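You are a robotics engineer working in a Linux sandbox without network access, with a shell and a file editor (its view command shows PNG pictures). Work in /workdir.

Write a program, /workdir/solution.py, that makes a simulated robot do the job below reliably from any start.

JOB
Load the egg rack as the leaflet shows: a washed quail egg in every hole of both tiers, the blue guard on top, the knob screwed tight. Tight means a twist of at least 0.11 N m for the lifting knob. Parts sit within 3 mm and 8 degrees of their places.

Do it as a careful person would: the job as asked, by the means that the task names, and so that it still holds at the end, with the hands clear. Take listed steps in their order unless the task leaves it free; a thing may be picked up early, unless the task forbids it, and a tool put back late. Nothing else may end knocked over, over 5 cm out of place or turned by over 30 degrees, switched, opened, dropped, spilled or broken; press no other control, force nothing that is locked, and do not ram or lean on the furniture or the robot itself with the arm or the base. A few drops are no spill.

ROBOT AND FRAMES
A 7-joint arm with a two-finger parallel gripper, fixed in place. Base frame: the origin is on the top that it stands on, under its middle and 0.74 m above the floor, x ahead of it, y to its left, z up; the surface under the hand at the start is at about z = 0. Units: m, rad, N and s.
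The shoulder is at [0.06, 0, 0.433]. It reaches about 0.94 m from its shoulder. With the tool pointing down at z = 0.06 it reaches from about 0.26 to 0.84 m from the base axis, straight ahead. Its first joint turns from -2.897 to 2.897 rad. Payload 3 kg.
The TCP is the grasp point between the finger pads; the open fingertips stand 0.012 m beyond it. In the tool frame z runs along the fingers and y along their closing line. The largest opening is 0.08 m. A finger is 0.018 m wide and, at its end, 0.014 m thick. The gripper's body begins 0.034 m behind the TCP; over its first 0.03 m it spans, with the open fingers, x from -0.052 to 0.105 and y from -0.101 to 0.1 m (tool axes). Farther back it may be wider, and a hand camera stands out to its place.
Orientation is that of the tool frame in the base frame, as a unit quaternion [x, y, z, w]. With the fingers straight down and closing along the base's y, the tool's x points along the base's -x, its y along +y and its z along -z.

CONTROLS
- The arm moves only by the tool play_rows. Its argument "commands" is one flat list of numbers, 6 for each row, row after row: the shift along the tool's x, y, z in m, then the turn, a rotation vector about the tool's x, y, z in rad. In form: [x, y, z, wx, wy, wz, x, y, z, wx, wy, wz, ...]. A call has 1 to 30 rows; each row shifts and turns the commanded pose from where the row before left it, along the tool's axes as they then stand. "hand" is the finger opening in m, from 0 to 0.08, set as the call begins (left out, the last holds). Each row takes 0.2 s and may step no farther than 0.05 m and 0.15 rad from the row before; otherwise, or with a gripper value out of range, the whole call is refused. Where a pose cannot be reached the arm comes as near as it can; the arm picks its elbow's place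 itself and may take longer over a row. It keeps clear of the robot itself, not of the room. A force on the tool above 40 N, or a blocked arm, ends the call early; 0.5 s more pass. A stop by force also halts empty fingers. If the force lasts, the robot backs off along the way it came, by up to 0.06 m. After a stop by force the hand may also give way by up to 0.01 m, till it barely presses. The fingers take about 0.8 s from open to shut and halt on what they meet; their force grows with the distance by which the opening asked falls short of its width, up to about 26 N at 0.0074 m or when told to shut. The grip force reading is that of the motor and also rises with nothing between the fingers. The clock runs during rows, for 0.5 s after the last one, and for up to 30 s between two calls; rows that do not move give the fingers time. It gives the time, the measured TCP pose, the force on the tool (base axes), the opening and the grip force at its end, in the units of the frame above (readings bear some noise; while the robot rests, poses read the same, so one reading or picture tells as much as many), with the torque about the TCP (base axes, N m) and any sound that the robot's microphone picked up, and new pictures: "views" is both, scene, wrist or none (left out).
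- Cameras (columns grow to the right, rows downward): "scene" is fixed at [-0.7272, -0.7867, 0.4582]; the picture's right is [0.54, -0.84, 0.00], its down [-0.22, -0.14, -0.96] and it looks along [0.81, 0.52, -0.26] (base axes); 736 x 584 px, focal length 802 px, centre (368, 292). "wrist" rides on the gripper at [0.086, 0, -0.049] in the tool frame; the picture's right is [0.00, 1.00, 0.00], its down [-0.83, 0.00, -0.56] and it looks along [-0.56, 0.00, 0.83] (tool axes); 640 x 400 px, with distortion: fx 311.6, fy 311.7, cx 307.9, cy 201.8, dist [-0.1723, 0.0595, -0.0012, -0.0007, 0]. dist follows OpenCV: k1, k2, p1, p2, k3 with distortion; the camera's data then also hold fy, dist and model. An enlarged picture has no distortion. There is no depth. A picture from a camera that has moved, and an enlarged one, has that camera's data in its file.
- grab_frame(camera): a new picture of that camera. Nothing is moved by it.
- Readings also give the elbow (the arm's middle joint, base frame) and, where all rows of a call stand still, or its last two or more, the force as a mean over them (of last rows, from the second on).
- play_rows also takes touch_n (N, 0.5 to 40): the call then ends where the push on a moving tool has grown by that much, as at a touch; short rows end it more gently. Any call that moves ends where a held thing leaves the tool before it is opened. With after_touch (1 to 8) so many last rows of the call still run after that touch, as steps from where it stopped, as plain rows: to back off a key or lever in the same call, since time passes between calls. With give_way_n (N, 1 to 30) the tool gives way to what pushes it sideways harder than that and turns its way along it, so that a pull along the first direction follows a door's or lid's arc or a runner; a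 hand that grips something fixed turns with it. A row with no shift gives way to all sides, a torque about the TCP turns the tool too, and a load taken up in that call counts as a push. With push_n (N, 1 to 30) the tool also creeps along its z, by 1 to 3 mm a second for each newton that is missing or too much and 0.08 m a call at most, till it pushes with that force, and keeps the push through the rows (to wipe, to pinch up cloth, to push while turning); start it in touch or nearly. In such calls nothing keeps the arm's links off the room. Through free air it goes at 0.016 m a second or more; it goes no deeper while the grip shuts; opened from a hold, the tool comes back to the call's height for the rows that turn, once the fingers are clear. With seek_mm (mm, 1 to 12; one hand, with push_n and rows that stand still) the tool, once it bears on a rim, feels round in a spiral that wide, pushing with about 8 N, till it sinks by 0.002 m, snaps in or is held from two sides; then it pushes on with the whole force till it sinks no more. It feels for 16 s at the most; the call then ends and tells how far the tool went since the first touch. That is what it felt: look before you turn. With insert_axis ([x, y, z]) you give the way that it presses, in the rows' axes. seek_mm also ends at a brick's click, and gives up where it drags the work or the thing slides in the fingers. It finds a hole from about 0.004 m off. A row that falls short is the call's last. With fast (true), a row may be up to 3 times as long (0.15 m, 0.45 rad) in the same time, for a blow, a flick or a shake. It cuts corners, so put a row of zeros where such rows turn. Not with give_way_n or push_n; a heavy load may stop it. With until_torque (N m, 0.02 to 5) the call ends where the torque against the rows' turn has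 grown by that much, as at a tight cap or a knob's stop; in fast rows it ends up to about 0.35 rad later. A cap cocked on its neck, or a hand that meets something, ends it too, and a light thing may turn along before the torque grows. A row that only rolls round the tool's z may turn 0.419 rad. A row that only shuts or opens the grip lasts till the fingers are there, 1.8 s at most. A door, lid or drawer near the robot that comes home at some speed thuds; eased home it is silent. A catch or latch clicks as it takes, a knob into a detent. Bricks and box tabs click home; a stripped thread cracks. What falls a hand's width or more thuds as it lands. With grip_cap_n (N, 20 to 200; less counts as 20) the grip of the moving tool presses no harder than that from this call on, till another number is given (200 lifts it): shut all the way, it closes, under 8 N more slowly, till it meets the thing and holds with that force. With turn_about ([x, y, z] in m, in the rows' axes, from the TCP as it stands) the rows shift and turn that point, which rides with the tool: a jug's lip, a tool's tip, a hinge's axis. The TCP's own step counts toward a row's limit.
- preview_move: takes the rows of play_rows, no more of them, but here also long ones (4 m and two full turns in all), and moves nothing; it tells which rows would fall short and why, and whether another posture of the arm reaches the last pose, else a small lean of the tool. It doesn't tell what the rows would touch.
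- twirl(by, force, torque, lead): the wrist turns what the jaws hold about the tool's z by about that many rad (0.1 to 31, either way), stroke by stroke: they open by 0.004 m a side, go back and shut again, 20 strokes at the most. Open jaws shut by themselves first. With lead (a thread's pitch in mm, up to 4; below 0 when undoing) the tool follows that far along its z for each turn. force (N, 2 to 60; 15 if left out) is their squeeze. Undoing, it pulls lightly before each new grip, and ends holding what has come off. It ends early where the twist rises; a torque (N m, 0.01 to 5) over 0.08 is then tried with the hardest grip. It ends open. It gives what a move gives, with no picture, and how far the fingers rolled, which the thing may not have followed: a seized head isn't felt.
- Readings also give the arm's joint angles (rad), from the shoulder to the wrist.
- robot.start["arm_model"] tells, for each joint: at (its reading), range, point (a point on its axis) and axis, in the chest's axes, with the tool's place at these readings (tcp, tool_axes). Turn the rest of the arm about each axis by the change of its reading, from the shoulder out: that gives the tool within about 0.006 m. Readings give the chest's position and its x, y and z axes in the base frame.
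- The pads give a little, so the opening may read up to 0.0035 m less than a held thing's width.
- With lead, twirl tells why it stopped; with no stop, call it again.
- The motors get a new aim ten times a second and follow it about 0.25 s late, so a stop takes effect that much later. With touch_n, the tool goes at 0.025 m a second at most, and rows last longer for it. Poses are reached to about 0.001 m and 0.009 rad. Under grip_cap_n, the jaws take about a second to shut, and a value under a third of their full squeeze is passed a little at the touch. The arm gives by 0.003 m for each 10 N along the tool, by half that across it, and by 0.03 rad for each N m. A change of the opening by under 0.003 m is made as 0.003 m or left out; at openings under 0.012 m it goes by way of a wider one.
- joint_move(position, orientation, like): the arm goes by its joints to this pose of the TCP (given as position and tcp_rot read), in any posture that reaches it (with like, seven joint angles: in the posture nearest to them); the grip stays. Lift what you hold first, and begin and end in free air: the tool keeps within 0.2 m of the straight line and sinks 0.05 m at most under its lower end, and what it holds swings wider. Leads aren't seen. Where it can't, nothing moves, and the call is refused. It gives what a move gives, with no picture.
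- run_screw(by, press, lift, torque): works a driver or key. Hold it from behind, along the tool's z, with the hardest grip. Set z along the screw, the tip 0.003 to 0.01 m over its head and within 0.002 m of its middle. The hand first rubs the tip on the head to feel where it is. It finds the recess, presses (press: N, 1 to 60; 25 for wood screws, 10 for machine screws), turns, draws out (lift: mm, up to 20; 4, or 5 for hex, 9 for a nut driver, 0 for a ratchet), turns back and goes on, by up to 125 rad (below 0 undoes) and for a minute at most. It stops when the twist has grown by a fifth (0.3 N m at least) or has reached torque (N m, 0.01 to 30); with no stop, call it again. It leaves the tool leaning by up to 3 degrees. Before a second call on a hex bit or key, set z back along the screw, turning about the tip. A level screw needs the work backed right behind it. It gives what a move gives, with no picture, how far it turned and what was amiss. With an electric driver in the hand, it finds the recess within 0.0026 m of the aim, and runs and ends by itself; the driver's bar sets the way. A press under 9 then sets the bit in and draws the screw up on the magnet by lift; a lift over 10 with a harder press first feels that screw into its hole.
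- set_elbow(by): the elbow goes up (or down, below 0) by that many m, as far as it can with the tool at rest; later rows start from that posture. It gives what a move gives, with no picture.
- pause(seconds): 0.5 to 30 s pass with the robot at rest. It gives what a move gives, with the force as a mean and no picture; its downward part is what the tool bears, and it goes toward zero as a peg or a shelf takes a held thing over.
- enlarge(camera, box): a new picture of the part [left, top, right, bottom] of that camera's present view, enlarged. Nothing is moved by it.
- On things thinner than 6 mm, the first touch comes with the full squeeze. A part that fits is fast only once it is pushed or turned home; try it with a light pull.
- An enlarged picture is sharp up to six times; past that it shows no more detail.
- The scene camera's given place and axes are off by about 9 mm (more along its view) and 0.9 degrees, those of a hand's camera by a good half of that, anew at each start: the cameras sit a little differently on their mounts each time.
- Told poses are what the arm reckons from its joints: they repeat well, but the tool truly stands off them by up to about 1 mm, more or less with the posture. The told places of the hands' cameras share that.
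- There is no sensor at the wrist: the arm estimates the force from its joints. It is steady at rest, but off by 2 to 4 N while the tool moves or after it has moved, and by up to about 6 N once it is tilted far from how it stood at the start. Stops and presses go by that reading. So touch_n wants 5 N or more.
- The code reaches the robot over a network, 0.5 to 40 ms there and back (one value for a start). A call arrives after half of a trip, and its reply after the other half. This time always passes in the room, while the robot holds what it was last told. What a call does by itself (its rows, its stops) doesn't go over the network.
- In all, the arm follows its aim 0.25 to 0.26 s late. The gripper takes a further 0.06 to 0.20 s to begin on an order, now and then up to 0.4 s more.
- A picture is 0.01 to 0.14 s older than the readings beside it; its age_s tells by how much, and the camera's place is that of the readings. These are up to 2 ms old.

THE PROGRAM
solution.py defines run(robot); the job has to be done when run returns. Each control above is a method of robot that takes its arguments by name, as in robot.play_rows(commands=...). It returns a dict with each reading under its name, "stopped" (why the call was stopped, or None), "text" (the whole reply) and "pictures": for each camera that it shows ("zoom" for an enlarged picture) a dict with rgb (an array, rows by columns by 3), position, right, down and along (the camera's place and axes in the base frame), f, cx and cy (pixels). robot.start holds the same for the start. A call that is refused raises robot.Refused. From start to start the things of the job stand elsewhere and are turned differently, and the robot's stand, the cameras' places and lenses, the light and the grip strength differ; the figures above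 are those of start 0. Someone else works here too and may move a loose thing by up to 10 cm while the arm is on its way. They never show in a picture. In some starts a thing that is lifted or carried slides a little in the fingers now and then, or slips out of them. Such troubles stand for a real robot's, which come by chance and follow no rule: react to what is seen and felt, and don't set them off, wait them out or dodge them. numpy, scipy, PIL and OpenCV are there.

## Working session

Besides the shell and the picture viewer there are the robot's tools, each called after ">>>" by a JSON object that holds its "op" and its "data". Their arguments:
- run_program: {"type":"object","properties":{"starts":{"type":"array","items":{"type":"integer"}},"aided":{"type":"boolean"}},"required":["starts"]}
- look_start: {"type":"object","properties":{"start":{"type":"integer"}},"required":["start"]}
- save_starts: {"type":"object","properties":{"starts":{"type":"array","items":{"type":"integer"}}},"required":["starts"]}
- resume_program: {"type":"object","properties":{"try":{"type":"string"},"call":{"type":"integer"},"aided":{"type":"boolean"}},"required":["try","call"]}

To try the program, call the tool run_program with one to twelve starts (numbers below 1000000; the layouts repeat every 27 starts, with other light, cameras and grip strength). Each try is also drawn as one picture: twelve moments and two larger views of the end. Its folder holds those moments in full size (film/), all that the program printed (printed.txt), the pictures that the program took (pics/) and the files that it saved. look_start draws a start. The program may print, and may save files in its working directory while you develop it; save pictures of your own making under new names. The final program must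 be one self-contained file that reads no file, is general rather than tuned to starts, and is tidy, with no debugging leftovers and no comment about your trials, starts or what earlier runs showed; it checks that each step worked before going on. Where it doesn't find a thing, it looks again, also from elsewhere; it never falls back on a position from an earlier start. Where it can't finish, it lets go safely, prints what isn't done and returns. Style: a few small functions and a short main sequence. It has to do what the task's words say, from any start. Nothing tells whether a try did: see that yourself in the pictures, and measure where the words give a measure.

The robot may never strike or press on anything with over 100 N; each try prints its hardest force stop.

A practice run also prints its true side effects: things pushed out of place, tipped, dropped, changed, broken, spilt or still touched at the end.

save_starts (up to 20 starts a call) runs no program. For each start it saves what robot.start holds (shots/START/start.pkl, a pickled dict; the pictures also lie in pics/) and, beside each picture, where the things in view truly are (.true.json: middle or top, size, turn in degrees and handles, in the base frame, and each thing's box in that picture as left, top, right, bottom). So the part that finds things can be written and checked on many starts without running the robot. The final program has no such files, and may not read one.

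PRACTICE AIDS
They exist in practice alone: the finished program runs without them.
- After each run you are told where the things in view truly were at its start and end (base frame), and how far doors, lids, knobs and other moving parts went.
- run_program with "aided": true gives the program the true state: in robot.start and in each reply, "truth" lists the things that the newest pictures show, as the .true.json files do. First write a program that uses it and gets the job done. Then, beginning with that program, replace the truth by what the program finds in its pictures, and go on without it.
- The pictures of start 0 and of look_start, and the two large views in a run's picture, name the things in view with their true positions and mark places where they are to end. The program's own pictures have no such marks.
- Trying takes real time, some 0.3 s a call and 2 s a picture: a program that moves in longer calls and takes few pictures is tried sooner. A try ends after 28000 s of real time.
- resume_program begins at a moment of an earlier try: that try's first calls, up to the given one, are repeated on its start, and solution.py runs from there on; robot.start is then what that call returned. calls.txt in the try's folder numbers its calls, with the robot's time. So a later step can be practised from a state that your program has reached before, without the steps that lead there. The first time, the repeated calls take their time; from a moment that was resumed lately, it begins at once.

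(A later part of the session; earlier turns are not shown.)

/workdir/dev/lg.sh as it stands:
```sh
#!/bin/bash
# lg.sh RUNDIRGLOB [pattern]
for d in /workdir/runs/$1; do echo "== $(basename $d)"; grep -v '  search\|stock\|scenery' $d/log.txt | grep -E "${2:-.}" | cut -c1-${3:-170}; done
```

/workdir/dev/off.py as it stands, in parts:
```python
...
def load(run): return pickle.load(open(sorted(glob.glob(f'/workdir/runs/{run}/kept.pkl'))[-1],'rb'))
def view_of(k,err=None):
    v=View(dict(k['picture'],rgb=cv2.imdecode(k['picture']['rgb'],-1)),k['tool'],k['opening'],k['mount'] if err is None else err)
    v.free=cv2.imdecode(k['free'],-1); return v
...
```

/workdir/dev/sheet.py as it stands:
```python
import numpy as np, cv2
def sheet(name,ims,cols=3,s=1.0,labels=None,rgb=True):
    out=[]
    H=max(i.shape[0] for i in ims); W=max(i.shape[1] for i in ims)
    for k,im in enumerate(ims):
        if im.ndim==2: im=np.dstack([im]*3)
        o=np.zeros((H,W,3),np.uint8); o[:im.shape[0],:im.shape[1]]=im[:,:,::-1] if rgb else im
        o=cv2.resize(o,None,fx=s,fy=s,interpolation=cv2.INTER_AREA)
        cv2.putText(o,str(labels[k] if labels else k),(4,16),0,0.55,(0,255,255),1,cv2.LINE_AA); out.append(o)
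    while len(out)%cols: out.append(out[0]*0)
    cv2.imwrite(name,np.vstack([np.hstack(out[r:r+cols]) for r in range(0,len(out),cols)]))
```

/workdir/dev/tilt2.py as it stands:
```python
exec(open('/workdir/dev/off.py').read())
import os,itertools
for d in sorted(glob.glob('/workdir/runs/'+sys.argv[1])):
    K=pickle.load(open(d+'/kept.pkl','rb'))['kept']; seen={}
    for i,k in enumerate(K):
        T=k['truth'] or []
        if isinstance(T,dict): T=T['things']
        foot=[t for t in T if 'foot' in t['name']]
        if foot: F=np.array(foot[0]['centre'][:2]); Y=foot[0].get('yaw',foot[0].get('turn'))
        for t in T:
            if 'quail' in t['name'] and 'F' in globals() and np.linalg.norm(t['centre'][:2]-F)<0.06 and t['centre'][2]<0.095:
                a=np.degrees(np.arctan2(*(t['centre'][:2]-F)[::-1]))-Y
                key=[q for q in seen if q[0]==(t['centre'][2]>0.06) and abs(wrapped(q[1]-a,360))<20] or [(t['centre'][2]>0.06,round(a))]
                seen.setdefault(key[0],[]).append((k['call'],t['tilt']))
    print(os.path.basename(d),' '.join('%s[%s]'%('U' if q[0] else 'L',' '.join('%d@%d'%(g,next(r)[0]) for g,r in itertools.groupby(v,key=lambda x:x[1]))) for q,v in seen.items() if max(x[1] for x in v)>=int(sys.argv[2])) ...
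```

>>> {"op": "run_program", "data": {"starts": [29,42,45,48,35,52,57,60,63,66,70,75], "aided": true}}

```text
start 29: the program ran to its end; ended at 823 s after 571 calls; force stops 0; side effects: none; picture: runs/022_start29/film.png
truly, at the start (base frame, m): egg rack foot middle [0.329, 0.126, 0.067], turned 177.0 degrees; egg tier middle [0.245, -0.043, 0.027], turned -90.0 degrees; washed quail egg middle [0.214, 0.428, 0.03], turned -90.0 degrees; washed quail egg middle [0.214, 0.376, 0.03], turned 0.0 degrees; washed quail egg middle [0.214, 0.324, 0.03], turned 90.0 degrees; washed quail egg middle [0.214, 0.272, 0.03], turned 180.0 degrees; washed quail egg middle [0.266, 0.428, 0.03], turned -90.0 degrees; washed quail egg middle [0.266, 0.376, 0.03], turned 0.0 degrees; egg tier middle [0.245, -0.203, 0.027], turned -90.0 degrees; washed quail egg middle [0.266, 0.324, 0.03], turned 90.0 degrees; washed quail egg middle [0.266, 0.272, 0.03], turned 180.0 degrees; washed quail egg middle [0.318, 0.428, 0.03], turned -90.0 degrees; washed quail egg middle [0.318, 0.376, 0.03], turned 0.0 degrees; washed quail egg middle [0.318, 0.324, 0.03], turned 90.0 degrees; washed quail egg middle [0.318, 0.272, 0.03], turned 180.0 degrees; orange spacer middle [0.412, -0.16, 0.018], turned -165.0 degrees
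truly, at the end (base frame, m): egg rack foot middle [0.393, 0.127, 0.067], turned 177.0 degrees; egg tier middle [0.394, 0.127, 0.089], turned -121.0 degrees; washed quail egg middle [0.368, 0.089, 0.036], turned 117.0 degrees; washed quail egg middle [0.414, 0.086, 0.035], turned -90.0 degrees; washed quail egg middle [0.37, 0.088, 0.085], turned 28.0 degrees; washed quail egg middle [0.348, 0.13, 0.035], turned 0.0 degrees; egg tier middle [0.393, 0.127, 0.041], turned 56.0 degrees; washed quail egg middle [0.347, 0.128, 0.085], turned -100.0 degrees; washed quail egg middle [0.416, 0.087, 0.085], turned -103.0 degrees; washed quail egg middle [0.371, 0.167, 0.085], turned 69.0 degrees; washed quail egg middle [0.417, 0.167, 0.084], turned 96.0 degrees; washed quail egg middle [0.439, 0.126, 0.084], turned -169.0 degrees; blue egg guard middle [0.393, 0.127, 0.114], turned -62.0 degrees; lifting knob middle [0.393, 0.127, 0.137], turned 32.0 degrees; egg rack leaflet middle [0.618, 0.126, 0.133], turned -88.0 degrees
The rack is loaded and its knob is tight.
mounted 17 real 558 s, cpu 66 s

start 42: the program ran to its end; ended at 907 s after 633 calls; force stops 0; side effects: none; picture: runs/022_start42/film.png
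truly, at the start (base frame, m): egg rack foot middle [0.316, -0.14, 0.067], turned -122.0 degrees; egg tier middle [0.13, -0.205, 0.027], turned -135.0 degrees; washed quail egg middle [0.454, 0.151, 0.03], turned -135.0 degrees; washed quail egg middle [0.417, 0.114, 0.03], turned -45.0 degrees; washed quail egg middle [0.381, 0.078, 0.03], turned 45.0 degrees; washed quail egg middle [0.344, 0.041, 0.03], turned 135.0 degrees; washed quail egg middle [0.491, 0.114, 0.03], turned -135.0 degrees; washed quail egg middle [0.454, 0.078, 0.03], turned -45.0 degrees; egg tier middle [0.018, -0.319, 0.027], turned -135.0 degrees; washed quail egg middle [0.417, 0.041, 0.03], turned 45.0 degrees; washed quail egg middle [0.38, 0.004, 0.03], turned 135.0 degrees; washed quail egg middle [0.527, 0.078, 0.03], turned -135.0 degrees; washed quail egg middle [0.491, 0.041, 0.03], turned -45.0 degrees; washed quail egg middle [0.454, 0.004, 0.03], turned 45.0 degrees; washed quail egg middle [0.417, -0.033, 0.03], turned 135.0 degrees; orange spacer middle [0.099, -0.486, 0.018], turned -26.0 degrees
truly, at the end (base frame, m): egg rack foot middle [0.339, -0.161, 0.067], turned -136.0 degrees; egg tier middle [0.339, -0.161, 0.089], turned -76.0 degrees; washed quail egg middle [0.328, -0.116, 0.035], turned -82.0 degrees; washed quail egg middle [0.383, -0.174, 0.036], turned -22.0 degrees; washed quail egg middle [0.295, -0.149, 0.084], turned 7.0 degrees; washed quail egg middle [0.349, -0.206, 0.036], turned -136.0 degrees; washed quail egg middle [0.295, -0.148, 0.036], turned 174.0 degrees; egg tier middle [0.339, -0.161, 0.041], turned -77.0 degrees; washed quail egg middle [0.372, -0.129, 0.036], turned 41.0 degrees; washed quail egg middle [0.305, -0.193, 0.085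], turned 105.0 degrees; washed quail egg middle [0.349, -0.206, 0.085], turned -139.0 degrees; washed quail egg middle [0.372, -0.13, 0.085], turned -9.0 degrees; washed quail egg middle [0.327, -0.117, 0.085], turned 133.0 degrees; washed quail egg middle [0.383, -0.174, 0.085], turned -75.0 degrees; blue egg guard middle [0.339, -0.161, 0.114], turned -137.0 degrees; lifting knob middle [0.339, -0.161, 0.137], turned -50.0 degrees
The rack is loaded and its knob is tight.
mounted 17 real 613 s, cpu 72 s

start 45: the program ran to its end; ended at 963 s after 714 calls; force stops 0; side effects: none; picture: runs/022_start45/film.png
truly, at the start (base frame, m): egg rack foot middle [0.391, 0.221, 0.067], turned -108.0 degrees; egg tier middle [0.255, 0.033, 0.027], turned -94.0 degrees; washed quail egg middle [0.212, 0.534, 0.03], turned -90.0 degrees; washed quail egg middle [0.213, 0.482, 0.03], turned 0.0 degrees; washed quail egg middle [0.213, 0.43, 0.03], turned 90.0 degrees; washed quail egg middle [0.214, 0.378, 0.03], turned -180.0 degrees; washed quail egg middle [0.264, 0.535, 0.03], turned -90.0 degrees; washed quail egg middle [0.265, 0.483, 0.03], turned 0.0 degrees; egg tier middle [0.243, -0.126, 0.027], turned -94.0 degrees; washed quail egg middle [0.265, 0.431, 0.03], turned 90.0 degrees; washed quail egg middle [0.266, 0.379, 0.03], turned -180.0 degrees; washed quail egg middle [0.316, 0.535, 0.03], turned -90.0 degrees; washed quail egg middle [0.317, 0.483, 0.03], turned 0.0 degrees; washed quail egg middle [0.317, 0.431, 0.03], turned 90.0 degrees; washed quail egg middle [0.318, 0.379, 0.03], turned -180.0 degrees; orange spacer middle [0.342, -0.104, 0.018], turned -87.0 degrees
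truly, at the end (base frame, m): egg rack foot middle [0.391, 0.221, 0.067], turned -108.0 degrees; egg tier middle [0.391, 0.221, 0.089], turned -48.0 degrees; washed quail egg middle [0.377, 0.177, 0.084], turned 37.0 degrees; washed quail egg middle [0.403, 0.265, 0.036], turned -97.0 degrees; washed quail egg middle [0.346, 0.211, 0.085], turned 137.0 degrees; egg tier middle [0.391, 0.221, 0.041], turned 15.0 degrees; washed quail egg middle [0.346, 0.209, 0.035], turned -173.0 degrees; washed quail egg middle [0.358, 0.254, 0.036], turned -123.0 degrees; washed quail egg middle [0.436, 0.231, 0.085], turned -82.0 degrees; washed quail egg middle [0.405, 0.265, 0.085], turned 62.0 degrees; washed quail egg middle [0.36, 0.255, 0.084], turned 31.0 degrees; washed quail egg middle [0.422, 0.187, 0.085], turned -19.0 degrees; blue egg guard middle [0.391, 0.221, 0.114], turned -48.0 degrees; lifting knob middle [0.391, 0.221, 0.137], turned -7.0 degrees; egg rack leaflet middle [0.614, 0.148, 0.133], turned -94.0 degrees
The rack is loaded and its knob is tight.
mounted 17 real 635 s, cpu 74 s

start 48: the program ran to its end; ended at 962 s after 706 calls; force stops 0; side effects: none; picture: runs/022_start48/film.png
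truly, at the start (base frame, m): egg rack foot middle [0.327, 0.331, 0.067], turned 162.0 degrees; egg tier middle [0.256, 0.127, 0.027], turned -90.0 degrees; washed quail egg middle [0.214, 0.642, 0.03], turned -91.0 degrees; washed quail egg middle [0.213, 0.59, 0.03], turned -1.0 degrees; washed quail egg middle [0.212, 0.538, 0.03], turned 89.0 degrees; washed quail egg middle [0.211, 0.486, 0.03], turned 179.0 degrees; washed quail egg middle [0.266, 0.641, 0.03], turned -91.0 degrees; washed quail egg middle [0.265, 0.589, 0.03], turned -1.0 degrees; egg tier middle [0.256, -0.033, 0.027], turned -90.0 degrees; washed quail egg middle [0.264, 0.537, 0.03], turned 89.0 degrees; washed quail egg middle [0.263, 0.485, 0.03], turned 179.0 degrees; washed quail egg middle [0.318, 0.64, 0.03], turned -91.0 degrees; washed quail egg middle [0.317, 0.588, 0.03], turned -1.0 degrees; washed quail egg middle [0.316, 0.536, 0.03], turned 89.0 degrees; washed quail egg middle [0.315, 0.484, 0.03], turned 179.0 degrees; orange spacer middle [0.413, -0.012, 0.018], turned 109.0 degrees
truly, at the end (base frame, m): egg rack foot middle [0.327, 0.331, 0.067], turned 162.0 degrees; egg tier middle [0.327, 0.331, 0.041], turned -79.0 degrees; washed quail egg middle [0.335, 0.286, 0.036], turned 13.0 degrees; washed quail egg middle [0.292, 0.301, 0.036], turned -49.0 degrees; washed quail egg middle [0.336, 0.286, 0.084], turned -118.0 degrees; washed quail egg middle [0.292, 0.301, 0.085], turned 164.0 degrees; egg tier middle [0.327, 0.331, 0.089], turned -18.0 degrees; washed quail egg middle [0.361, 0.362, 0.085], turned -53.0 degrees; washed quail egg middle [0.37, 0.317, 0.084], turned -157.0 degrees; washed quail egg middle [0.317, 0.376, 0.085], turned -171.0 degrees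; washed quail egg middle [0.283, 0.345, 0.084], turned -114.0 degrees; blue egg guard middle [0.327, 0.331, 0.114], turned -79.0 degrees; lifting knob middle [0.327, 0.331, 0.137], turned -168.0 degrees; egg rack leaflet middle [0.596, 0.277, 0.133], turned -87.0 degrees
The rack is loaded and its knob is tight.
mounted 17 real 657 s, cpu 76 s

start 35: the program ran to its end; ended at 1014 s after 911 calls; force stops 0; side effects: none; picture: runs/022_start35/film.png
truly, at the start (base frame, m): egg rack foot middle [0.327, -0.157, 0.067], turned 135.0 degrees; egg tier middle [0.131, -0.214, 0.027], turned -141.0 degrees; washed quail egg middle [0.458, 0.152, 0.03], turned -136.0 degrees; washed quail egg middle [0.421, 0.116, 0.03], turned -46.0 degrees; washed quail egg middle [0.383, 0.08, 0.03], turned 44.0 degrees; washed quail egg middle [0.345, 0.044, 0.03], turned 134.0 degrees; washed quail egg middle [0.494, 0.115, 0.03], turned -136.0 degrees; washed quail egg middle [0.457, 0.079, 0.03], turned -46.0 degrees; egg tier middle [0.007, -0.315, 0.027], turned -141.0 degrees; washed quail egg middle [0.419, 0.043, 0.03], turned 44.0 degrees; washed quail egg middle [0.382, 0.007, 0.03], turned 134.0 degrees; washed quail egg middle [0.53, 0.078, 0.03], turned -136.0 degrees; washed quail egg middle [0.493, 0.041, 0.03], turned -46.0 degrees; washed quail egg middle [0.455, 0.006, 0.03], turned 44.0 degrees; washed quail egg middle [0.418, -0.031, 0.03], turned 134.0 degrees; orange spacer middle [0.116, -0.414, 0.018], turned 19.0 degrees
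truly, at the end (base frame, m): egg rack foot middle [0.327, -0.157, 0.067], turned 135.0 degrees; egg tier middle [0.327, -0.156, 0.09], turned -43.0 degrees; washed quail egg middle [0.336, -0.112, 0.036], turned -87.0 degrees; washed quail egg middle [0.283, -0.17, 0.085], turned 26.0 degrees; washed quail egg middle [0.292, -0.126, 0.036], turned 135.0 degrees; egg tier middle [0.327, -0.157, 0.041], turned -41.0 degrees; washed quail egg middle [0.371, -0.142, 0.036], turned 12.0 degrees; washed quail egg middle [0.293, -0.125, 0.085], turned -35.0 degrees; washed quail egg middle [0.316, -0.201, 0.085], turned 166.0 degrees; washed quail egg middle [0.371, -0.143, 0.084], turned -6.0 degrees; washed quail egg middle [0.337, -0.112, 0.085], turned 117.0 degrees; washed quail egg middle [0.36, -0.188, 0.085], turned -68.0 degrees; blue egg guard middle [0.327, -0.157, 0.114], turned -106.0 degrees; lifting knob middle [0.438, -0.184, 0.015], turned -127.0 degrees; egg rack leaflet middle [0.553, -0.275, 0.133], turned -136.0 degrees
Not finished: can't find the knob. Still to go on: 1 x knob
mounted 16 real 664 s, cpu 92 s

start 52: the program ran to its end; ended at 913 s after 638 calls; force stops 0; side effects: none; picture: runs/022_start52/film.png
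truly, at the start (base frame, m): egg rack foot middle [0.36, 0.132, 0.067], turned 104.0 degrees; egg tier middle [0.231, -0.066, 0.027], turned -90.0 degrees; washed quail egg middle [0.218, 0.428, 0.03], turned -92.0 degrees; washed quail egg middle [0.216, 0.377, 0.03], turned -2.0 degrees; washed quail egg middle [0.215, 0.325, 0.03], turned 88.0 degrees; washed quail egg middle [0.214, 0.273, 0.03], turned 178.0 degrees; washed quail egg middle [0.27, 0.427, 0.03], turned -92.0 degrees; washed quail egg middle [0.268, 0.375, 0.03], turned -2.0 degrees; egg tier middle [0.231, -0.226, 0.027], turned -90.0 degrees; washed quail egg middle [0.267, 0.323, 0.03], turned 88.0 degrees; washed quail egg middle [0.266, 0.271, 0.03], turned 178.0 degrees; washed quail egg middle [0.322, 0.426, 0.03], turned -92.0 degrees; washed quail egg middle [0.32, 0.374, 0.03], turned -2.0 degrees; washed quail egg middle [0.319, 0.322, 0.03], turned 88.0 degrees; washed quail egg middle [0.318, 0.27, 0.03], turned 178.0 degrees; orange spacer middle [0.351, -0.289, 0.018], turned 140.0 degrees
truly, at the end (base frame, m): egg rack foot middle [0.353, 0.129, 0.067], turned 81.0 degrees; egg tier middle [0.353, 0.128, 0.089], turned 21.0 degrees; washed quail egg middle [0.318, 0.158, 0.035], turned 54.0 degrees; washed quail egg middle [0.361, 0.174, 0.036], turned 70.0 degrees; washed quail egg middle [0.345, 0.083, 0.084], turned 53.0 degrees; washed quail egg middle [0.31, 0.113, 0.036], turned 127.0 degrees; egg tier middle [0.353, 0.129, 0.041], turned 20.0 degrees; washed quail egg middle [0.31, 0.112, 0.085], turned -22.0 degrees; washed quail egg middle [0.318, 0.158, 0.085], turned -4.0 degrees; washed quail egg middle [0.389, 0.099, 0.084], turned 7.0 degrees; washed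 quail egg middle [0.361, 0.174, 0.084], turned 108.0 degrees; washed quail egg middle [0.396, 0.145, 0.084], turned -31.0 degrees; blue egg guard middle [0.353, 0.129, 0.114], turned 78.0 degrees; lifting knob middle [0.353, 0.129, 0.137], turned 51.0 degrees; egg rack leaflet middle [0.575, 0.167, 0.133], turned -90.0 degrees; green egg board middle [0.271, 0.353, 0.016], turned -91.0 degrees
The rack is loaded and its knob is tight.
mounted 17 real 633 s, cpu 71 s

start 57: the program ran to its end; ended at 910 s after 796 calls; force stops 0; side effects: none; picture: runs/022_start57/film.png
truly, at the start (base frame, m): egg rack foot middle [0.463, 0.278, 0.067], turned -88.0 degrees; egg tier middle [0.641, 0.237, 0.027], turned 2.0 degrees; washed quail egg middle [0.165, 0.215, 0.03], turned 0.0 degrees; washed quail egg middle [0.217, 0.215, 0.03], turned 90.0 degrees; washed quail egg middle [0.268, 0.216, 0.03], turned -180.0 degrees; washed quail egg middle [0.321, 0.216, 0.03], turned -90.0 degrees; washed quail egg middle [0.165, 0.267, 0.03], turned 0.0 degrees; washed quail egg middle [0.216, 0.267, 0.03], turned 90.0 degrees; egg tier middle [0.801, 0.243, 0.027], turned 2.0 degrees; washed quail egg middle [0.268, 0.268, 0.03], turned 180.0 degrees; washed quail egg middle [0.32, 0.268, 0.03], turned -90.0 degrees; washed quail egg middle [0.164, 0.319, 0.03], turned 0.0 degrees; washed quail egg middle [0.216, 0.319, 0.03], turned 90.0 degrees; washed quail egg middle [0.268, 0.32, 0.03], turned 180.0 degrees; washed quail egg middle [0.32, 0.32, 0.03], turned -90.0 degrees; orange spacer middle [0.733, 0.377, 0.018], turned 102.0 degrees
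truly, at the end (base frame, m): egg rack foot middle [0.463, 0.278, 0.067], turned -88.0 degrees; egg tier middle [0.463, 0.278, 0.041], turned 92.0 degrees; washed quail egg middle [0.502, 0.303, 0.085], turned -82.0 degrees; washed quail egg middle [0.504, 0.257, 0.085], turned 47.0 degrees; washed quail egg middle [0.461, 0.324, 0.085], turned 18.0 degrees; washed quail egg middle [0.422, 0.3, 0.085], turned 105.0 degrees; egg tier middle [0.463, 0.278, 0.09], turned 92.0 degrees; washed quail egg middle [0.465, 0.232, 0.036], turned -176.0 degrees; washed quail egg middle [0.465, 0.233, 0.085], turned -162.0 degrees; washed quail egg middle [0.424, 0.254, 0.085], turned 96.0 degrees; washed quail egg middle [0.502, 0.303, 0.036], turned 179.0 degrees; washed quail egg middle [0.503, 0.257, 0.036], turned -132.0 degrees; blue egg guard middle [0.463, 0.278, 0.114], turned -28.0 degrees; lifting knob middle [0.407, 0.104, 0.015], turned 14.0 degrees; egg rack leaflet middle [0.484, 0.595, 0.133], turned 8.0 degrees; tier board middle [0.719, 0.305, 0.016], turned 2.0 degrees
Not finished: the knob is not where it was. Still to go on: 1 x knob
mounted 16 real 598 s, cpu 76 s

start 60: the program ran to its end; ended at 1027 s after 746 calls; force stops 0; side effects: none; picture: runs/022_start60/film.png
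truly, at the start (base frame, m): egg rack foot middle [0.382, 0.089, 0.067], turned 91.0 degrees; egg tier middle [0.253, -0.092, 0.027], turned -89.0 degrees; washed quail egg middle [0.214, 0.378, 0.03], turned -90.0 degrees; washed quail egg middle [0.214, 0.326, 0.03], turned 0.0 degrees; washed quail egg middle [0.214, 0.274, 0.03], turned 90.0 degrees; washed quail egg middle [0.214, 0.222, 0.03], turned 180.0 degrees; washed quail egg middle [0.266, 0.378, 0.03], turned -90.0 degrees; washed quail egg middle [0.266, 0.326, 0.03], turned 0.0 degrees; egg tier middle [0.255, -0.252, 0.027], turned -89.0 degrees; washed quail egg middle [0.266, 0.274, 0.03], turned 90.0 degrees; washed quail egg middle [0.266, 0.222, 0.03], turned 180.0 degrees; washed quail egg middle [0.318, 0.378, 0.03], turned -90.0 degrees; washed quail egg middle [0.318, 0.326, 0.03], turned 0.0 degrees; washed quail egg middle [0.318, 0.274, 0.03], turned 90.0 degrees; washed quail egg middle [0.318, 0.222, 0.03], turned 180.0 degrees; orange spacer middle [0.375, -0.193, 0.018], turned -1.0 degrees
truly, at the end (base frame, m): egg rack foot middle [0.383, 0.088, 0.067], turned 91.0 degrees; egg tier middle [0.383, 0.088, 0.089], turned 29.0 degrees; washed quail egg middle [0.382, 0.042, 0.035], turned 161.0 degrees; washed quail egg middle [0.422, 0.065, 0.036], turned -78.0 degrees; washed quail egg middle [0.343, 0.066, 0.085], turned -97.0 degrees; washed quail egg middle [0.423, 0.111, 0.085], turned 73.0 degrees; washed quail egg middle [0.343, 0.065, 0.035], turned 25.0 degrees; egg tier middle [0.382, 0.088, 0.041], turned 30.0 degrees; washed quail egg middle [0.383, 0.134, 0.085], turned 179.0 degrees; washed quail egg middle [0.382, 0.042, 0.085], turned -79.0 degrees; washed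 quail egg middle [0.343, 0.112, 0.084], turned 152.0 degrees; washed quail egg middle [0.422, 0.065, 0.085], turned 35.0 degrees; blue egg guard middle [0.383, 0.088, 0.114], turned -30.0 degrees; lifting knob middle [0.383, 0.088, 0.137], turned -165.0 degrees; egg rack leaflet middle [0.616, 0.135, 0.133], turned -80.0 degrees; green egg board middle [0.271, 0.3, 0.016], turned -90.0 degrees
The rack is loaded and its knob is tight.
mounted 17 real 678 s, cpu 84 s

start 63: the program ran to its end; ended at 881 s after 636 calls; force stops 0; side effects: none; picture: runs/022_start63/film.png
truly, at the start (base frame, m): egg rack foot middle [0.376, -0.063, 0.067], turned -135.0 degrees; egg tier middle [0.213, -0.148, 0.027], turned -138.0 degrees; washed quail egg middle [0.527, 0.225, 0.03], turned -136.0 degrees; washed quail egg middle [0.49, 0.189, 0.03], turned -46.0 degrees; washed quail egg middle [0.453, 0.153, 0.03], turned 44.0 degrees; washed quail egg middle [0.416, 0.117, 0.03], turned 134.0 degrees; washed quail egg middle [0.564, 0.188, 0.03], turned -136.0 degrees; washed quail egg middle [0.526, 0.152, 0.03], turned -46.0 degrees; egg tier middle [0.094, -0.255, 0.027], turned -138.0 degrees; washed quail egg middle [0.489, 0.116, 0.03], turned 44.0 degrees; washed quail egg middle [0.452, 0.08, 0.03], turned 134.0 degrees; washed quail egg middle [0.6, 0.151, 0.03], turned -136.0 degrees; washed quail egg middle [0.563, 0.115, 0.03], turned -46.0 degrees; washed quail egg middle [0.526, 0.079, 0.03], turned 44.0 degrees; washed quail egg middle [0.488, 0.042, 0.03], turned 134.0 degrees; orange spacer middle [0.233, -0.306, 0.018], turned -82.0 degrees
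truly, at the end (base frame, m): egg rack foot middle [0.373, -0.063, 0.067], turned -140.0 degrees; egg tier middle [0.373, -0.063, 0.089], turned -141.0 degrees; washed quail egg middle [0.337, -0.092, 0.084], turned 82.0 degrees; washed quail egg middle [0.416, -0.078, 0.036], turned -19.0 degrees; washed quail egg middle [0.33, -0.046, 0.085], turned 100.0 degrees; washed quail egg middle [0.407, -0.033, 0.036], turned -48.0 degrees; egg tier middle [0.372, -0.063, 0.041], turned -79.0 degrees; washed quail egg middle [0.329, -0.048, 0.036], turned 145.0 degrees; washed quail egg middle [0.364, -0.018, 0.036], turned -166.0 degrees; washed quail egg middle [0.366, -0.018, 0.085], turned 18.0 degrees; washed quail egg middle [0.38, -0.108, 0.084], turned -57.0 degrees; washed quail egg middle [0.409, -0.034, 0.085], turned 49.0 degrees; washed quail egg middle [0.415, -0.08, 0.085], turned -159.0 degrees; blue egg guard middle [0.373, -0.063, 0.114], turned -141.0 degrees; lifting knob middle [0.373, -0.063, 0.137], turned 73.0 degrees; egg rack leaflet middle [0.67, -0.188, 0.133], turned -131.0 degrees
The rack is loaded and its knob is tight.
mounted 17 real 615 s, cpu 74 s

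start 66: the program ran to its end; ended at 905 s after 639 calls; force stops 0; side effects: none; picture: runs/022_start66/film.png
truly, at the start (base frame, m): egg rack foot middle [0.275, 0.331, 0.067], turned -91.0 degrees; egg tier middle [0.238, 0.121, 0.027], turned -85.0 degrees; washed quail egg middle [0.214, 0.628, 0.03], turned -90.0 degrees; washed quail egg middle [0.214, 0.576, 0.03], turned 0.0 degrees; washed quail egg middle [0.214, 0.524, 0.03], turned 90.0 degrees; washed quail egg middle [0.214, 0.472, 0.03], turned 180.0 degrees; washed quail egg middle [0.266, 0.628, 0.03], turned -90.0 degrees; washed quail egg middle [0.266, 0.576, 0.03], turned 0.0 degrees; egg tier middle [0.252, -0.038, 0.027], turned -85.0 degrees; washed quail egg middle [0.266, 0.524, 0.03], turned 90.0 degrees; washed quail egg middle [0.266, 0.472, 0.03], turned 180.0 degrees; washed quail egg middle [0.318, 0.628, 0.03], turned -90.0 degrees; washed quail egg middle [0.318, 0.576, 0.03], turned 0.0 degrees; washed quail egg middle [0.318, 0.524, 0.03], turned 90.0 degrees; washed quail egg middle [0.318, 0.472, 0.03], turned 180.0 degrees; orange spacer middle [0.35, -0.071, 0.018], turned 101.0 degrees
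truly, at the end (base frame, m): egg rack foot middle [0.275, 0.331, 0.067], turned -91.0 degrees; egg tier middle [0.275, 0.33, 0.089], turned -92.0 degrees; washed quail egg middle [0.235, 0.309, 0.084], turned 84.0 degrees; washed quail egg middle [0.235, 0.354, 0.035], turned 145.0 degrees; washed quail egg middle [0.274, 0.284, 0.085], turned 7.0 degrees; washed quail egg middle [0.275, 0.377, 0.036], turned 3.0 degrees; egg tier middle [0.275, 0.331, 0.041], turned -30.0 degrees; washed quail egg middle [0.235, 0.308, 0.036], turned -56.0 degrees; washed quail egg middle [0.314, 0.306, 0.085], turned -110.0 degrees; washed quail egg middle [0.316, 0.352, 0.084], turned 30.0 degrees; washed quail egg middle [0.277, 0.377, 0.084], turned 127.0 degrees; washed quail egg middle [0.236, 0.355, 0.085], turned -118.0 degrees; blue egg guard middle [0.275, 0.33, 0.114], turned -32.0 degrees; lifting knob middle [0.275, 0.331, 0.137], turned -11.0 degrees; green egg board middle [0.27, 0.55, 0.016], turned -90.0 degrees; tier board middle [0.31, 0.047, 0.016], turned -85.0 degrees
The rack is loaded and its knob is tight.
mounted 17 real 598 s, cpu 68 s

start 70: the program ran to its end; ended at 172 s after 134 calls; force stops 0; side effects: none; picture: runs/022_start70/film.png
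truly, at the start (base frame, m): egg rack foot middle [0.299, -0.135, 0.067], turned -64.0 degrees; egg tier middle [0.11, -0.22, 0.027], turned -130.0 degrees; washed quail egg middle [0.466, 0.162, 0.03], turned -136.0 degrees; washed quail egg middle [0.429, 0.126, 0.03], turned -46.0 degrees; washed quail egg middle [0.392, 0.089, 0.03], turned 44.0 degrees; washed quail egg middle [0.354, 0.053, 0.03], turned 134.0 degrees; washed quail egg middle [0.502, 0.125, 0.03], turned -136.0 degrees; washed quail egg middle [0.465, 0.088, 0.03], turned -46.0 degrees; egg tier middle [0.006, -0.342, 0.027], turned -130.0 degrees; washed quail egg middle [0.428, 0.052, 0.03], turned 44.0 degrees; washed quail egg middle [0.391, 0.016, 0.03], turned 134.0 degrees; washed quail egg middle [0.539, 0.087, 0.03], turned -136.0 degrees; washed quail egg middle [0.501, 0.051, 0.03], turned -46.0 degrees; washed quail egg middle [0.464, 0.015, 0.03], turned 44.0 degrees; washed quail egg middle [0.427, -0.021, 0.03], turned 134.0 degrees; orange spacer middle [0.099, -0.398, 0.018], turned -3.0 degrees
truly, at the end (base frame, m): egg rack foot middle [0.275, -0.07, 0.067], turned -65.0 degrees; egg tier middle [0.11, -0.22, 0.027], turned -130.0 degrees; washed quail egg middle [0.466, 0.162, 0.03], turned -136.0 degrees; washed quail egg middle [0.429, 0.126, 0.03], turned -46.0 degrees; washed quail egg middle [0.392, 0.089, 0.03], turned 44.0 degrees; washed quail egg middle [0.354, 0.053, 0.03], turned 134.0 degrees; washed quail egg middle [0.502, 0.125, 0.03], turned -136.0 degrees; washed quail egg middle [0.465, 0.088, 0.03], turned -46.0 degrees; egg tier middle [0.006, -0.342, 0.027], turned -130.0 degrees; washed quail egg middle [0.428, 0.052, 0.03], turned 44.0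 degrees; washed quail egg middle [0.391, 0.016, 0.03], turned 134.0 degrees; washed quail egg middle [0.539, 0.087, 0.03], turned -136.0 degrees; washed quail egg middle [0.501, 0.051, 0.03], turned -46.0 degrees; washed quail egg middle [0.464, 0.015, 0.03], turned 44.0 degrees; washed quail egg middle [0.427, -0.021, 0.03], turned 134.0 degrees; orange spacer middle [0.099, -0.398, 0.018], turned -3.0 degrees
Not finished: can't get a view of the rack. Still to go on: 1 x guard, 2 x tier, 1 x spacer, 1 x knob, 12 x egg
mounted 0 real 148 s, cpu 19 s

start 75: the program ran to its end; ended at 953 s after 701 calls; force stops 0; side effects: none; picture: runs/022_start75/film.png
truly, at the start (base frame, m): egg rack foot middle [0.327, 0.331, 0.067], turned 162.0 degrees; egg tier middle [0.256, 0.127, 0.027], turned -90.0 degrees; washed quail egg middle [0.214, 0.642, 0.03], turned -91.0 degrees; washed quail egg middle [0.213, 0.59, 0.03], turned -1.0 degrees; washed quail egg middle [0.212, 0.538, 0.03], turned 89.0 degrees; washed quail egg middle [0.211, 0.486, 0.03], turned 179.0 degrees; washed quail egg middle [0.266, 0.641, 0.03], turned -91.0 degrees; washed quail egg middle [0.265, 0.589, 0.03], turned -1.0 degrees; egg tier middle [0.256, -0.033, 0.027], turned -90.0 degrees; washed quail egg middle [0.264, 0.537, 0.03], turned 89.0 degrees; washed quail egg middle [0.263, 0.485, 0.03], turned 179.0 degrees; washed quail egg middle [0.318, 0.64, 0.03], turned -91.0 degrees; washed quail egg middle [0.317, 0.588, 0.03], turned -1.0 degrees; washed quail egg middle [0.316, 0.536, 0.03], turned 89.0 degrees; washed quail egg middle [0.315, 0.484, 0.03], turned 179.0 degrees; orange spacer middle [0.413, -0.012, 0.018], turned 109.0 degrees
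truly, at the end (base frame, m): egg rack foot middle [0.327, 0.331, 0.067], turned 162.0 degrees; egg tier middle [0.327, 0.331, 0.041], turned -81.0 degrees; washed quail egg middle [0.291, 0.302, 0.085], turned 70.0 degrees; washed quail egg middle [0.362, 0.36, 0.036], turned -11.0 degrees; washed quail egg middle [0.291, 0.302, 0.036], turned -143.0 degrees; washed quail egg middle [0.334, 0.286, 0.084], turned 17.0 degrees; washed quail egg middle [0.319, 0.377, 0.036], turned 5.0 degrees; egg tier middle [0.327, 0.331, 0.089], turned -20.0 degrees; washed quail egg middle [0.284, 0.347, 0.036], turned -100.0 degrees; washed quail egg middle [0.319, 0.376, 0.085], turned -3.0 degrees; washed quail egg middle [0.37, 0.315, 0.084], turned -158.0 degrees; washed quail egg middle [0.283, 0.347, 0.084], turned -164.0 degrees; washed quail egg middle [0.362, 0.361, 0.085], turned 38.0 degrees; blue egg guard middle [0.327, 0.332, 0.114], turned -19.0 degrees; lifting knob middle [0.327, 0.331, 0.137], turned -170.0 degrees; egg rack leaflet middle [0.595, 0.277, 0.133], turned -87.0 degrees
The rack is loaded and its knob is tight.
mounted 17 real 655 s, cpu 75 s
```

```bash
cd /workdir && for s in 35 57; do n=$(grep -n 'grasp knob' runs/022_start$s/log.txt | head -1 | cut -d: -f1); echo "== $s"; tail -n +$n runs/022_start$s/log.txt | grep -v '  search\|scenery' | cut -c1-190 | head -42; done; dev/lg.sh 022_start70 . 150 | head -30
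```

```text
== 35
756 grasp knob 0.67 0.55 (71.2 -441.9 10.0 y0.0 t0.0) yaw 320.00 lean 0.00 [-1.55 0.43 0.00 2.54 0.00 0.18 -0.85] offset 0
760 sight knob (71.1 -442.8 10.0 y0.0 t0.0) match 0.76 moved 0.88 pic 138
763   at grasp [0.36 -0.09 0.90] [1.30 -1.10 0.20]
764   gripped 32.50 [1.30 -1.10 0.30]
765 place 0.55 [-1.83 -0.66 1.66 2.88 1.32 0.68 1.91]
767 NOTE joint_move ['heard: thud', 'stopped: the held thing left the tool [289.10 -350.60 276.20]
767 TROUBLE the arm was stopped: the held thing left the tool; the commanded pose is now the measured one
780 TROUBLE can't find the knob
809 stock knob (435.5 -193.9 0.0 y0.0 t0.0) pic 144,145,146,147,148,149,150,151
809 grasp knob none
809 TROUBLE there is no clear way to take the knob
822 TROUBLE can't find the knob
852 stock knob (434.0 -185.1 0.0 y0.0 t0.0) pic 157,158,159,160,161,162,163,164
852 grasp knob none
852 TROUBLE there is no clear way to take the knob
864 TROUBLE can't find the knob
893 stock knob (434.0 -187.5 0.0 y0.0 t0.0) pic 170,171,172,173,174,175,176,177
893 grasp knob none
893 TROUBLE there is no clear way to take the knob
905 TROUBLE can't find the knob
== 57
569 grasp knob 14.38 14.05 (805.6 373.6 10.0 y0.0 t0.0) yaw 210.00 lean 40.00 [0.39 1.12 0.07 1.51 -0.13 -0.18 -3.14] offset 0
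574 sight knob (805.6 374.2 10.0 y0.0 t0.0) match 0.82 moved 0.64 pic 104
577   at grasp [0.05 0.65 -0.58] [-0.80 -0.60 0.50]
578   gripped 32.80 [-1.10 -0.50 1.80]
581 REFUSED joint_move it found no way there; nothing moved
587 set down (660.4 222.7 10.0 y-120.0 t0.0)
588 grasp knob 0.16 0.12 (660.4 222.7 10.0 y-120.0 t0.0) yaw 160.00 lean 0.00 [0.36 0.76 0.00 1.82 0.00 0.56 -0.34] offset 0
593 sight knob (660.2 222.8 10.0 y-120.0 t0.0) match 0.73 moved 0.26 pic 105
596   at grasp [-0.07 0.39 0.00] [0.70 -0.30 0.60]
597   gripped 32.80 [0.60 -0.50 0.70]
598 NOTE play_rows ['stopped in row 4: the held thing left the tool [659.80 222.20 75.90]
598 TROUBLE the arm was stopped: stopped in row 4: the held thing left the tool; the commanded pose is now the measured one
612 stock knob (643.4 240.8 10.0 y0.0 t0.0) pic 107,108,109
612 grasp knob 0.24 0.16 (643.4 240.8 10.0 y0.0 t0.0) yaw 50.00 lean 0.00 [0.39 0.74 0.00 1.86 0.00 0.54 -0.48] offset 0
616 sight knob (647.8 235.1 10.0 y0.0 t0.0) match 0.38 moved 7.19 pic 110
616 TROUBLE the knob is not where it was
645 stock knob (640.5 243.1 10.0 y0.0 t0.0) pic 112,113,114,115,116,117,118,119
645 grasp knob 0.33 0.20 (640.5 243.1 10.0 y0.0 t0.0) yaw 300.00 lean 0.00 [0.41 0.74 -0.01 1.87 0.01 0.54 1.43] offset 0
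650 sight knob (638.7 249.7 10.0 y0.0 t0.0) match 0.47 moved 6.85 pic 120
653   at grasp [-0.61 -0.11 -0.70] [-0.50 -1.90 0.10]
654   gripped 32.80 [-0.50 -1.90 0.00]
655 place 0.19 [0.61 0.30 -0.00 2.43 -0.00 0.40 0.43]
659 sight rack (463.4 278.7 0.0 y-27.5 t0.0) match 0.87 moved 0.27 pic 121
661   fits 0.34 0.65
661 held knob shift [18.93 3.25 -1.80] turn [0.00 -26.36 0.01] match 0.65 width 32.80 pic 122
664 NOTE play_rows ["stopped in row 5: touch [459.00 278.10 161.40]
664   lowered knob [0.89 0.33 1.20] [0.60 -1.30 -1.50]
665 NOTE twirl ['fingers rolled: 1.92', 'strokes: 2', 'stopped: the grip shut on nothing'] [457.70 276.60 158.30]
665   twirl (457.7 276.6 158.3 y-98.2 t26.0) 1.92 the grip shut on nothing
666 NOTE twirl ['fingers rolled: 0.0', 'strokes: 0', 'stopped: the jaws are shut, and hold nothing'] [457.70 276.60 158.30]
666   twirl (457.7 276.6 158.3 y-98.2 t26.0) 1.92 the jaws are shut, and hold nothing
667 NOTE twirl ['fingers rolled: 0.0', 'strokes: 0', 'stopped: the jaws are shut, and hold nothing'] [457.70 276.60 158.30]
667   twirl (457.7 276.6 158.3 y-98.2 t26.0) 1.92 the jaws are shut, and hold nothing
668 NOTE twirl ['fingers rolled: 0.0', 'strokes: 0', 'stopped: the jaws are shut, and hold nothing'] [457.70 276.60 158.30]
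668   twirl (457.7 276.6 158.3 y-98.2 t26.0) 1.92 the jaws are shut, and hold nothing
669 NOTE twirl ['fingers rolled: 0.0', 'strokes: 0', 'stopped: the jaws are shut, and hold nothing'] [457.70 276.60 158.30]
669   twirl (457.7 276.6 158.3 y-98.2 t26.0) 1.92 the jaws are shut, and hold nothing
670 NOTE twirl ['fingers rolled: 0.0', 'strokes: 0', 'stopped: the jaws are shut, and hold nothing'] [457.70 276.60 158.30]
670   twirl (457.7 276.6 158.3 y-98.2 t25.9) 1.92 the jaws are shut, and hold nothing
670 TROUBLE the knob does not get tight
684 TROUBLE can't find the knob
712 stock knob (398.1 110.5 0.0 y0.0 t0.0) pic 128,129,130,131,132,133,134,135
== 022_start70
 47   calib view 0.92
 47   calib view 0.91
 47   calib view 0.93
 47   calib view 0.90
 47   calib view 0.92
 47   calib view 0.90
 47 calib rms 0.09 6 5 0.15 [2.40 -3.63 5.44] [0.34 -0.23 0.25] change [0.21 -0.33 0.03] [-0.09 -0.05 0.16]
 72 TROUBLE can't find the rack
 78 TROUBLE can't get a view of the rack
 84 TROUBLE can't get a view of the rack
 90 TROUBLE can't get a view of the rack
100 TROUBLE can't get a view of the rack
113 TROUBLE can't get a view of the rack
119 TROUBLE can't get a view of the rack
128 TROUBLE can't get a view of the rack
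```

```bash
cd /workdir && python3 dev/tilt2.py '022*' 5; for d in runs/022*; do echo $(basename $d) $(grep TROUBLE $d/log.txt | cut -d' ' -f2- | sed 's/^ *[0-9]* *TROUBLE//;s/TROUBLE//' | sort | uniq -c | tr -s ' ' | tr '\n' ';'); done; dev/lg.sh '022*' 'calib rms' 170 | grep -v ==
```

```text
022_start29 
022_start35 L[9@162 0@188] L[6@212 1@240] L[6@265 2@293] U[4@527 5@555 4@583 5@608] U[6@633 4@661 3@686]
022_start42 L[6@194 2@220] U[4@483 5@630]
022_start45 L[6@180 1@209] L[5@259 2@287 3@597 4@711] U[5@572 2@597 3@616]
022_start48 L[3@182 4@232 5@260 6@313] U[6@554 4@582]
022_start52 L[3@116 4@167 5@635]
022_start57 L[5@193 2@221]
022_start60 L[8@173 0@199 1@743] U[4@462 15@490 4@518 5@743] U[3@595 4@673 5@743]
022_start63 L[3@145 4@173 5@273]
022_start66 L[4@125 5@250 6@636] U[7@463 1@491 3@636]
022_start70 
022_start75 U[12@548 2@576]
022_start29 1 can't find the rack;
022_start35 4 can't find the knob; 1 the arm was stopped: the held thing left the tool; the commanded pose is now the measured one; 8 the egg stood askew; 1 the tier does not come to rest in its place; 3 there is no clear way to take the knob;
022_start42 2 the egg stood askew;
022_start45 1 the egg does not come to rest in its place; 5 the egg stood askew;
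022_start48 5 the egg stood askew;
022_start52 1 the egg does not come to rest in its place; 2 the egg stood askew;
022_start57 2 can't find the knob; 1 the arm was stopped: stopped in row 4: the held thing left the tool; the commanded pose is now the measured one; 2 the egg stood askew; 1 the fingers missed the knob; 1 the knob does not get tight; 3 the knob is not where it was;
022_start60 3 can't make out the egg in the hand; 5 the egg stood askew;
022_start63 3 the egg stood askew;
022_start66 3 the egg stood askew;
022_start70 1 can't find the rack; 7 can't get a view of the rack;
022_start75 2 the egg is not where it was; 3 the egg stood askew; 1 the fingers missed the guard;
 48 calib rms 0.36 6 5 0.37 [1.78 5.38 0.48] [0.07 -0.64 0.29] change [-0.24 -1.01 -0.02] [-0.24 0.06 -0.21]
 43 calib rms 0.13 6 5 0.16 [4.17 -2.84 8.69] [-0.17 -0.92 0.41] change [0.16 -0.11 -0.14] [-0.03 -0.04 0.14]
 43 calib rms 0.12 6 5 0.13 [-0.28 -3.41 -6.81] [-0.45 -0.55 -0.12] change [0.01 -0.01 -0.06] [-0.00 -0.00 0.06]
 48 calib rms 0.13 6 5 0.15 [2.51 -0.61 3.03] [-0.10 -0.34 -0.00] change [-0.17 -0.09 -0.14] [-0.03 0.04 0.14]
 56 calib rms 0.43 6 5 0.41 [0.03 -0.37 -1.85] [0.39 0.36 0.28] change [0.96 0.80 0.11] [0.20 -0.23 0.49]
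 42 calib rms 0.36 6 5 0.34 [-0.40 4.79 4.74] [-0.21 -0.15 -0.04] change [-0.32 -0.06 0.41] [-0.01 0.08 -0.38]
 43 calib rms 0.13 6 5 0.14 [-4.04 -0.18 -4.88] [0.72 -0.50 -0.01] change [0.05 0.11 -0.12] [0.03 -0.01 -0.02]
 45 calib rms 0.09 6 5 0.12 [-5.03 1.30 -0.53] [-0.23 0.58 0.25] change [-0.11 -0.17 0.05] [-0.04 0.03 -0.02]
 47 calib rms 0.63 6 5 0.58 [3.34 -2.63 1.19] [-0.03 -0.02 -0.12] change [-0.49 0.72 -0.33] [0.17 0.10 -0.41]
 49 calib rms 0.11 6 5 0.12 [-4.74 2.89 -9.46] [0.04 0.53 -0.11] change [0.32 0.26 0.01] [0.06 -0.07 0.05]
 47 calib rms 0.09 6 5 0.15 [2.40 -3.63 5.44] [0.34 -0.23 0.25] change [0.21 -0.33 0.03] [-0.09 -0.05 0.16]
 57 calib rms 0.15 6 5 0.19 [-1.75 3.55 2.42] [0.00 0.17 0.53] change [0.77 -0.02 -0.11] [-0.00 -0.19 0.14]
```

```bash
cd /workdir && grep -l "left the tool" runs/*/log.txt | while read f; do echo "$f: $(grep -B6 -m1 'left the tool' $f | grep -o 'grasp [a-z]* \|place ' | tail -1) $(grep -m1 'left the tool' $f | cut -c1-150)"; done; ls runs | wc -l; cat dev/pics.py; python3 dev/pics.py 022_start57 110,120,122,127 4 0.6
```

```text
runs/015_start0/log.txt:   74 NOTE play_rows ['stopped in row 3: the held thing left the tool [381.00 -100.30 115.40]
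runs/021_start42/log.txt: grasp tier  431 NOTE play_rows ['stopped in row 4: the held thing left the tool [130.90 -214.90 83.70]
runs/021_start46/log.txt: grasp tier  345 NOTE play_rows ['stopped in row 6: the held thing left the tool [254.90 139.80 98.30]
runs/022_start35/log.txt: place  767 NOTE joint_move ['heard: thud', 'stopped: the held thing left the tool [289.10 -350.60 276.20]
runs/022_start57/log.txt: grasp knob  598 NOTE play_rows ['stopped in row 4: the held thing left the tool [659.80 222.20 75.90]
72
exec(open('/workdir/dev/off.py').read())
# pics.py run i,j,k [cols] [scale]
K=load(sys.argv[1])['kept']; idx=[int(i) for i in sys.argv[2].split(',')]
sheet('/workdir/v/a.png',[overlay(view_of(K[i]),[(shape_of(K[i],n),p) for n,p in K[i]['marks']]) for i in idx],int(sys.argv[3]) if len(sys.argv)>3 else 3,float(sys.argv[4]) if len(sys.argv)>4 else 1,idx)
```

View /workdir/v/a.png

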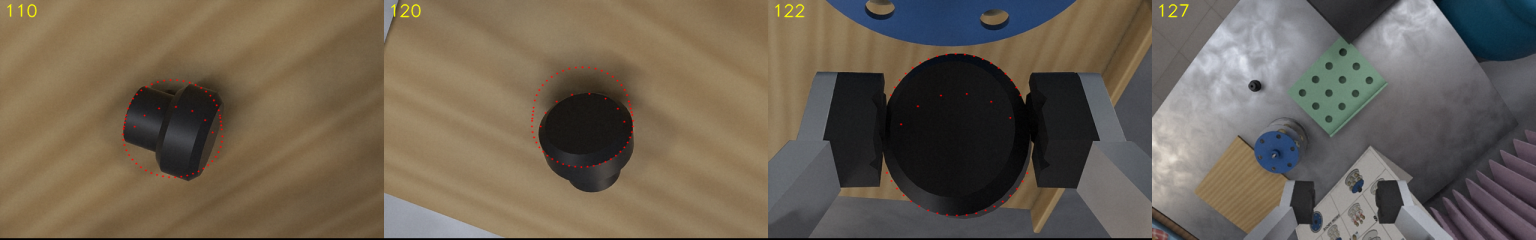

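View /workdir/runs/022_start35/film.png

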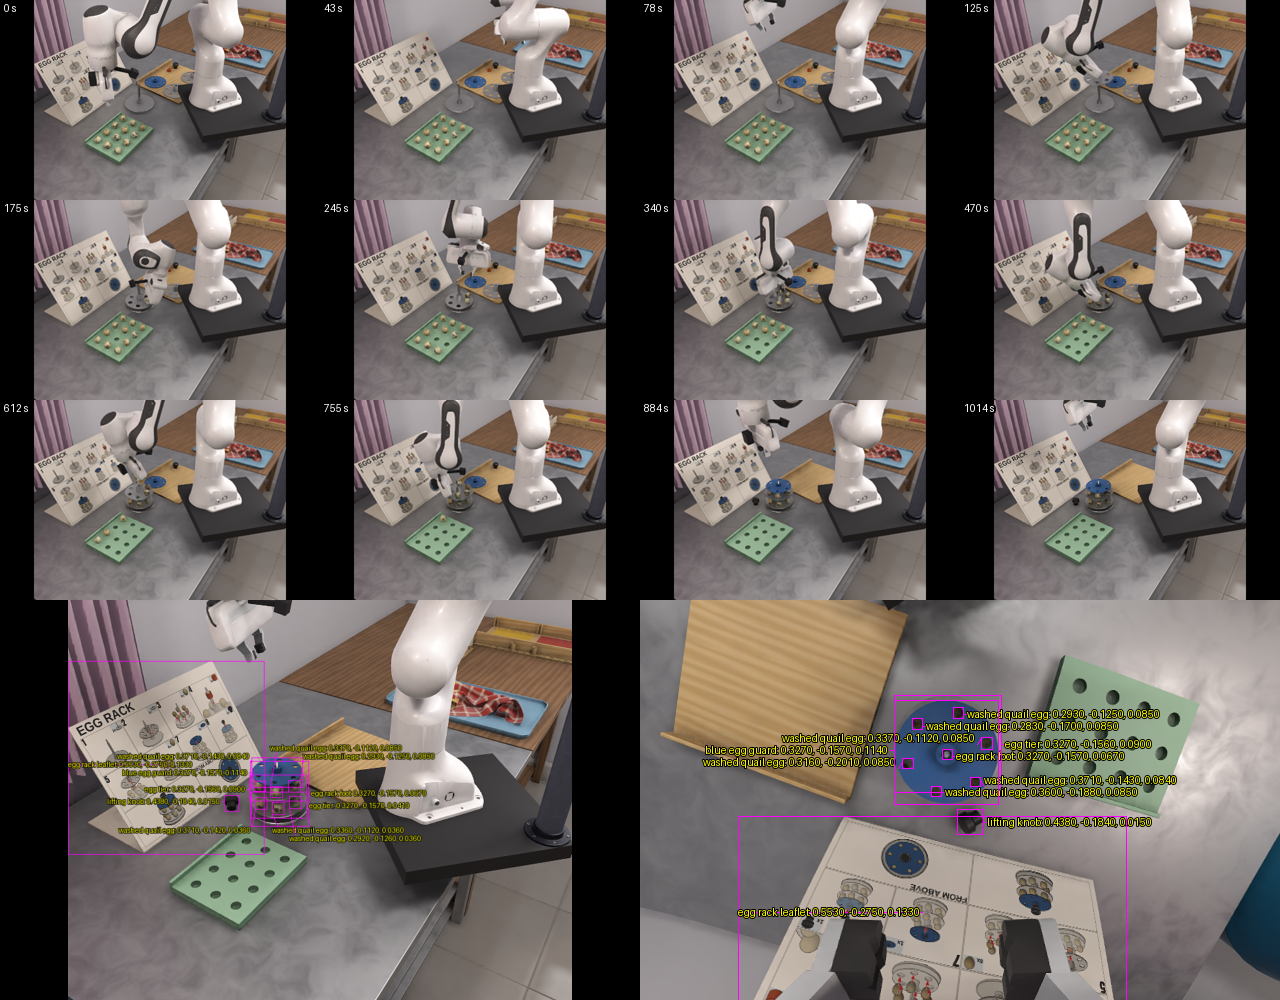

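```bash
cd /workdir && grep -n "TROUBLE.*\(rack\|is not where\|find the\|missed\|do not agree\|too few\)" runs/01[5-9]*/log.txt runs/02*/log.txt | grep -v "start35/log.*knob\|start57/log.*knob\|022_start70" | sed 's/runs.//;s/.log.txt:[0-9]*://' | cut -c1-90; python3 - <<'EOF'
import pickle,glob,numpy as np
for r in ('022_start57','022_start35'):
    K=pickle.load(open(f'/workdir/runs/{r}/kept.pkl','rb'))['kept']; last=None
    for i,k in enumerate(K):
        T=k['truth'] or []; T=T['things'] if isinstance(T,dict) else T
        for t in T:
            if 'knob' in t['name'] and str(t)!=last: print(r,i,t); last=str(t)
EOF
```

```text
015_start0301 TROUBLE the fingers missed the spacer
015_start0620 TROUBLE the rack is not where it was
018_start15 84 TROUBLE can't get a view of the rack
018_start23 66 TROUBLE can't find the rack
021_start29 48 TROUBLE too few good views to check the camera by
021_start35 43 TROUBLE too few good views to check the camera by
021_start42795 TROUBLE the fingers missed the knob
022_start29 69 TROUBLE can't find the rack
022_start75584 TROUBLE the egg is not where it was
022_start75595 TROUBLE the egg is not where it was
022_start75636 TROUBLE the fingers missed the guard
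```

```bash
cd /workdir && python3 - <<'EOF'
exec(open('/workdir/dev/off.py').read())
K=load('022_start57')['kept']
ims=[]
for i in (104,110,120,122):
    v=view_of(K[i]); im=(np.clip(v.rgb/255*1.6,0,1)**0.55*255).astype(np.uint8); ims.append(im)
sheet('/workdir/v/a.png',ims,2,1,[104,110,120,122])
EOF
```

```text
(no output)
```

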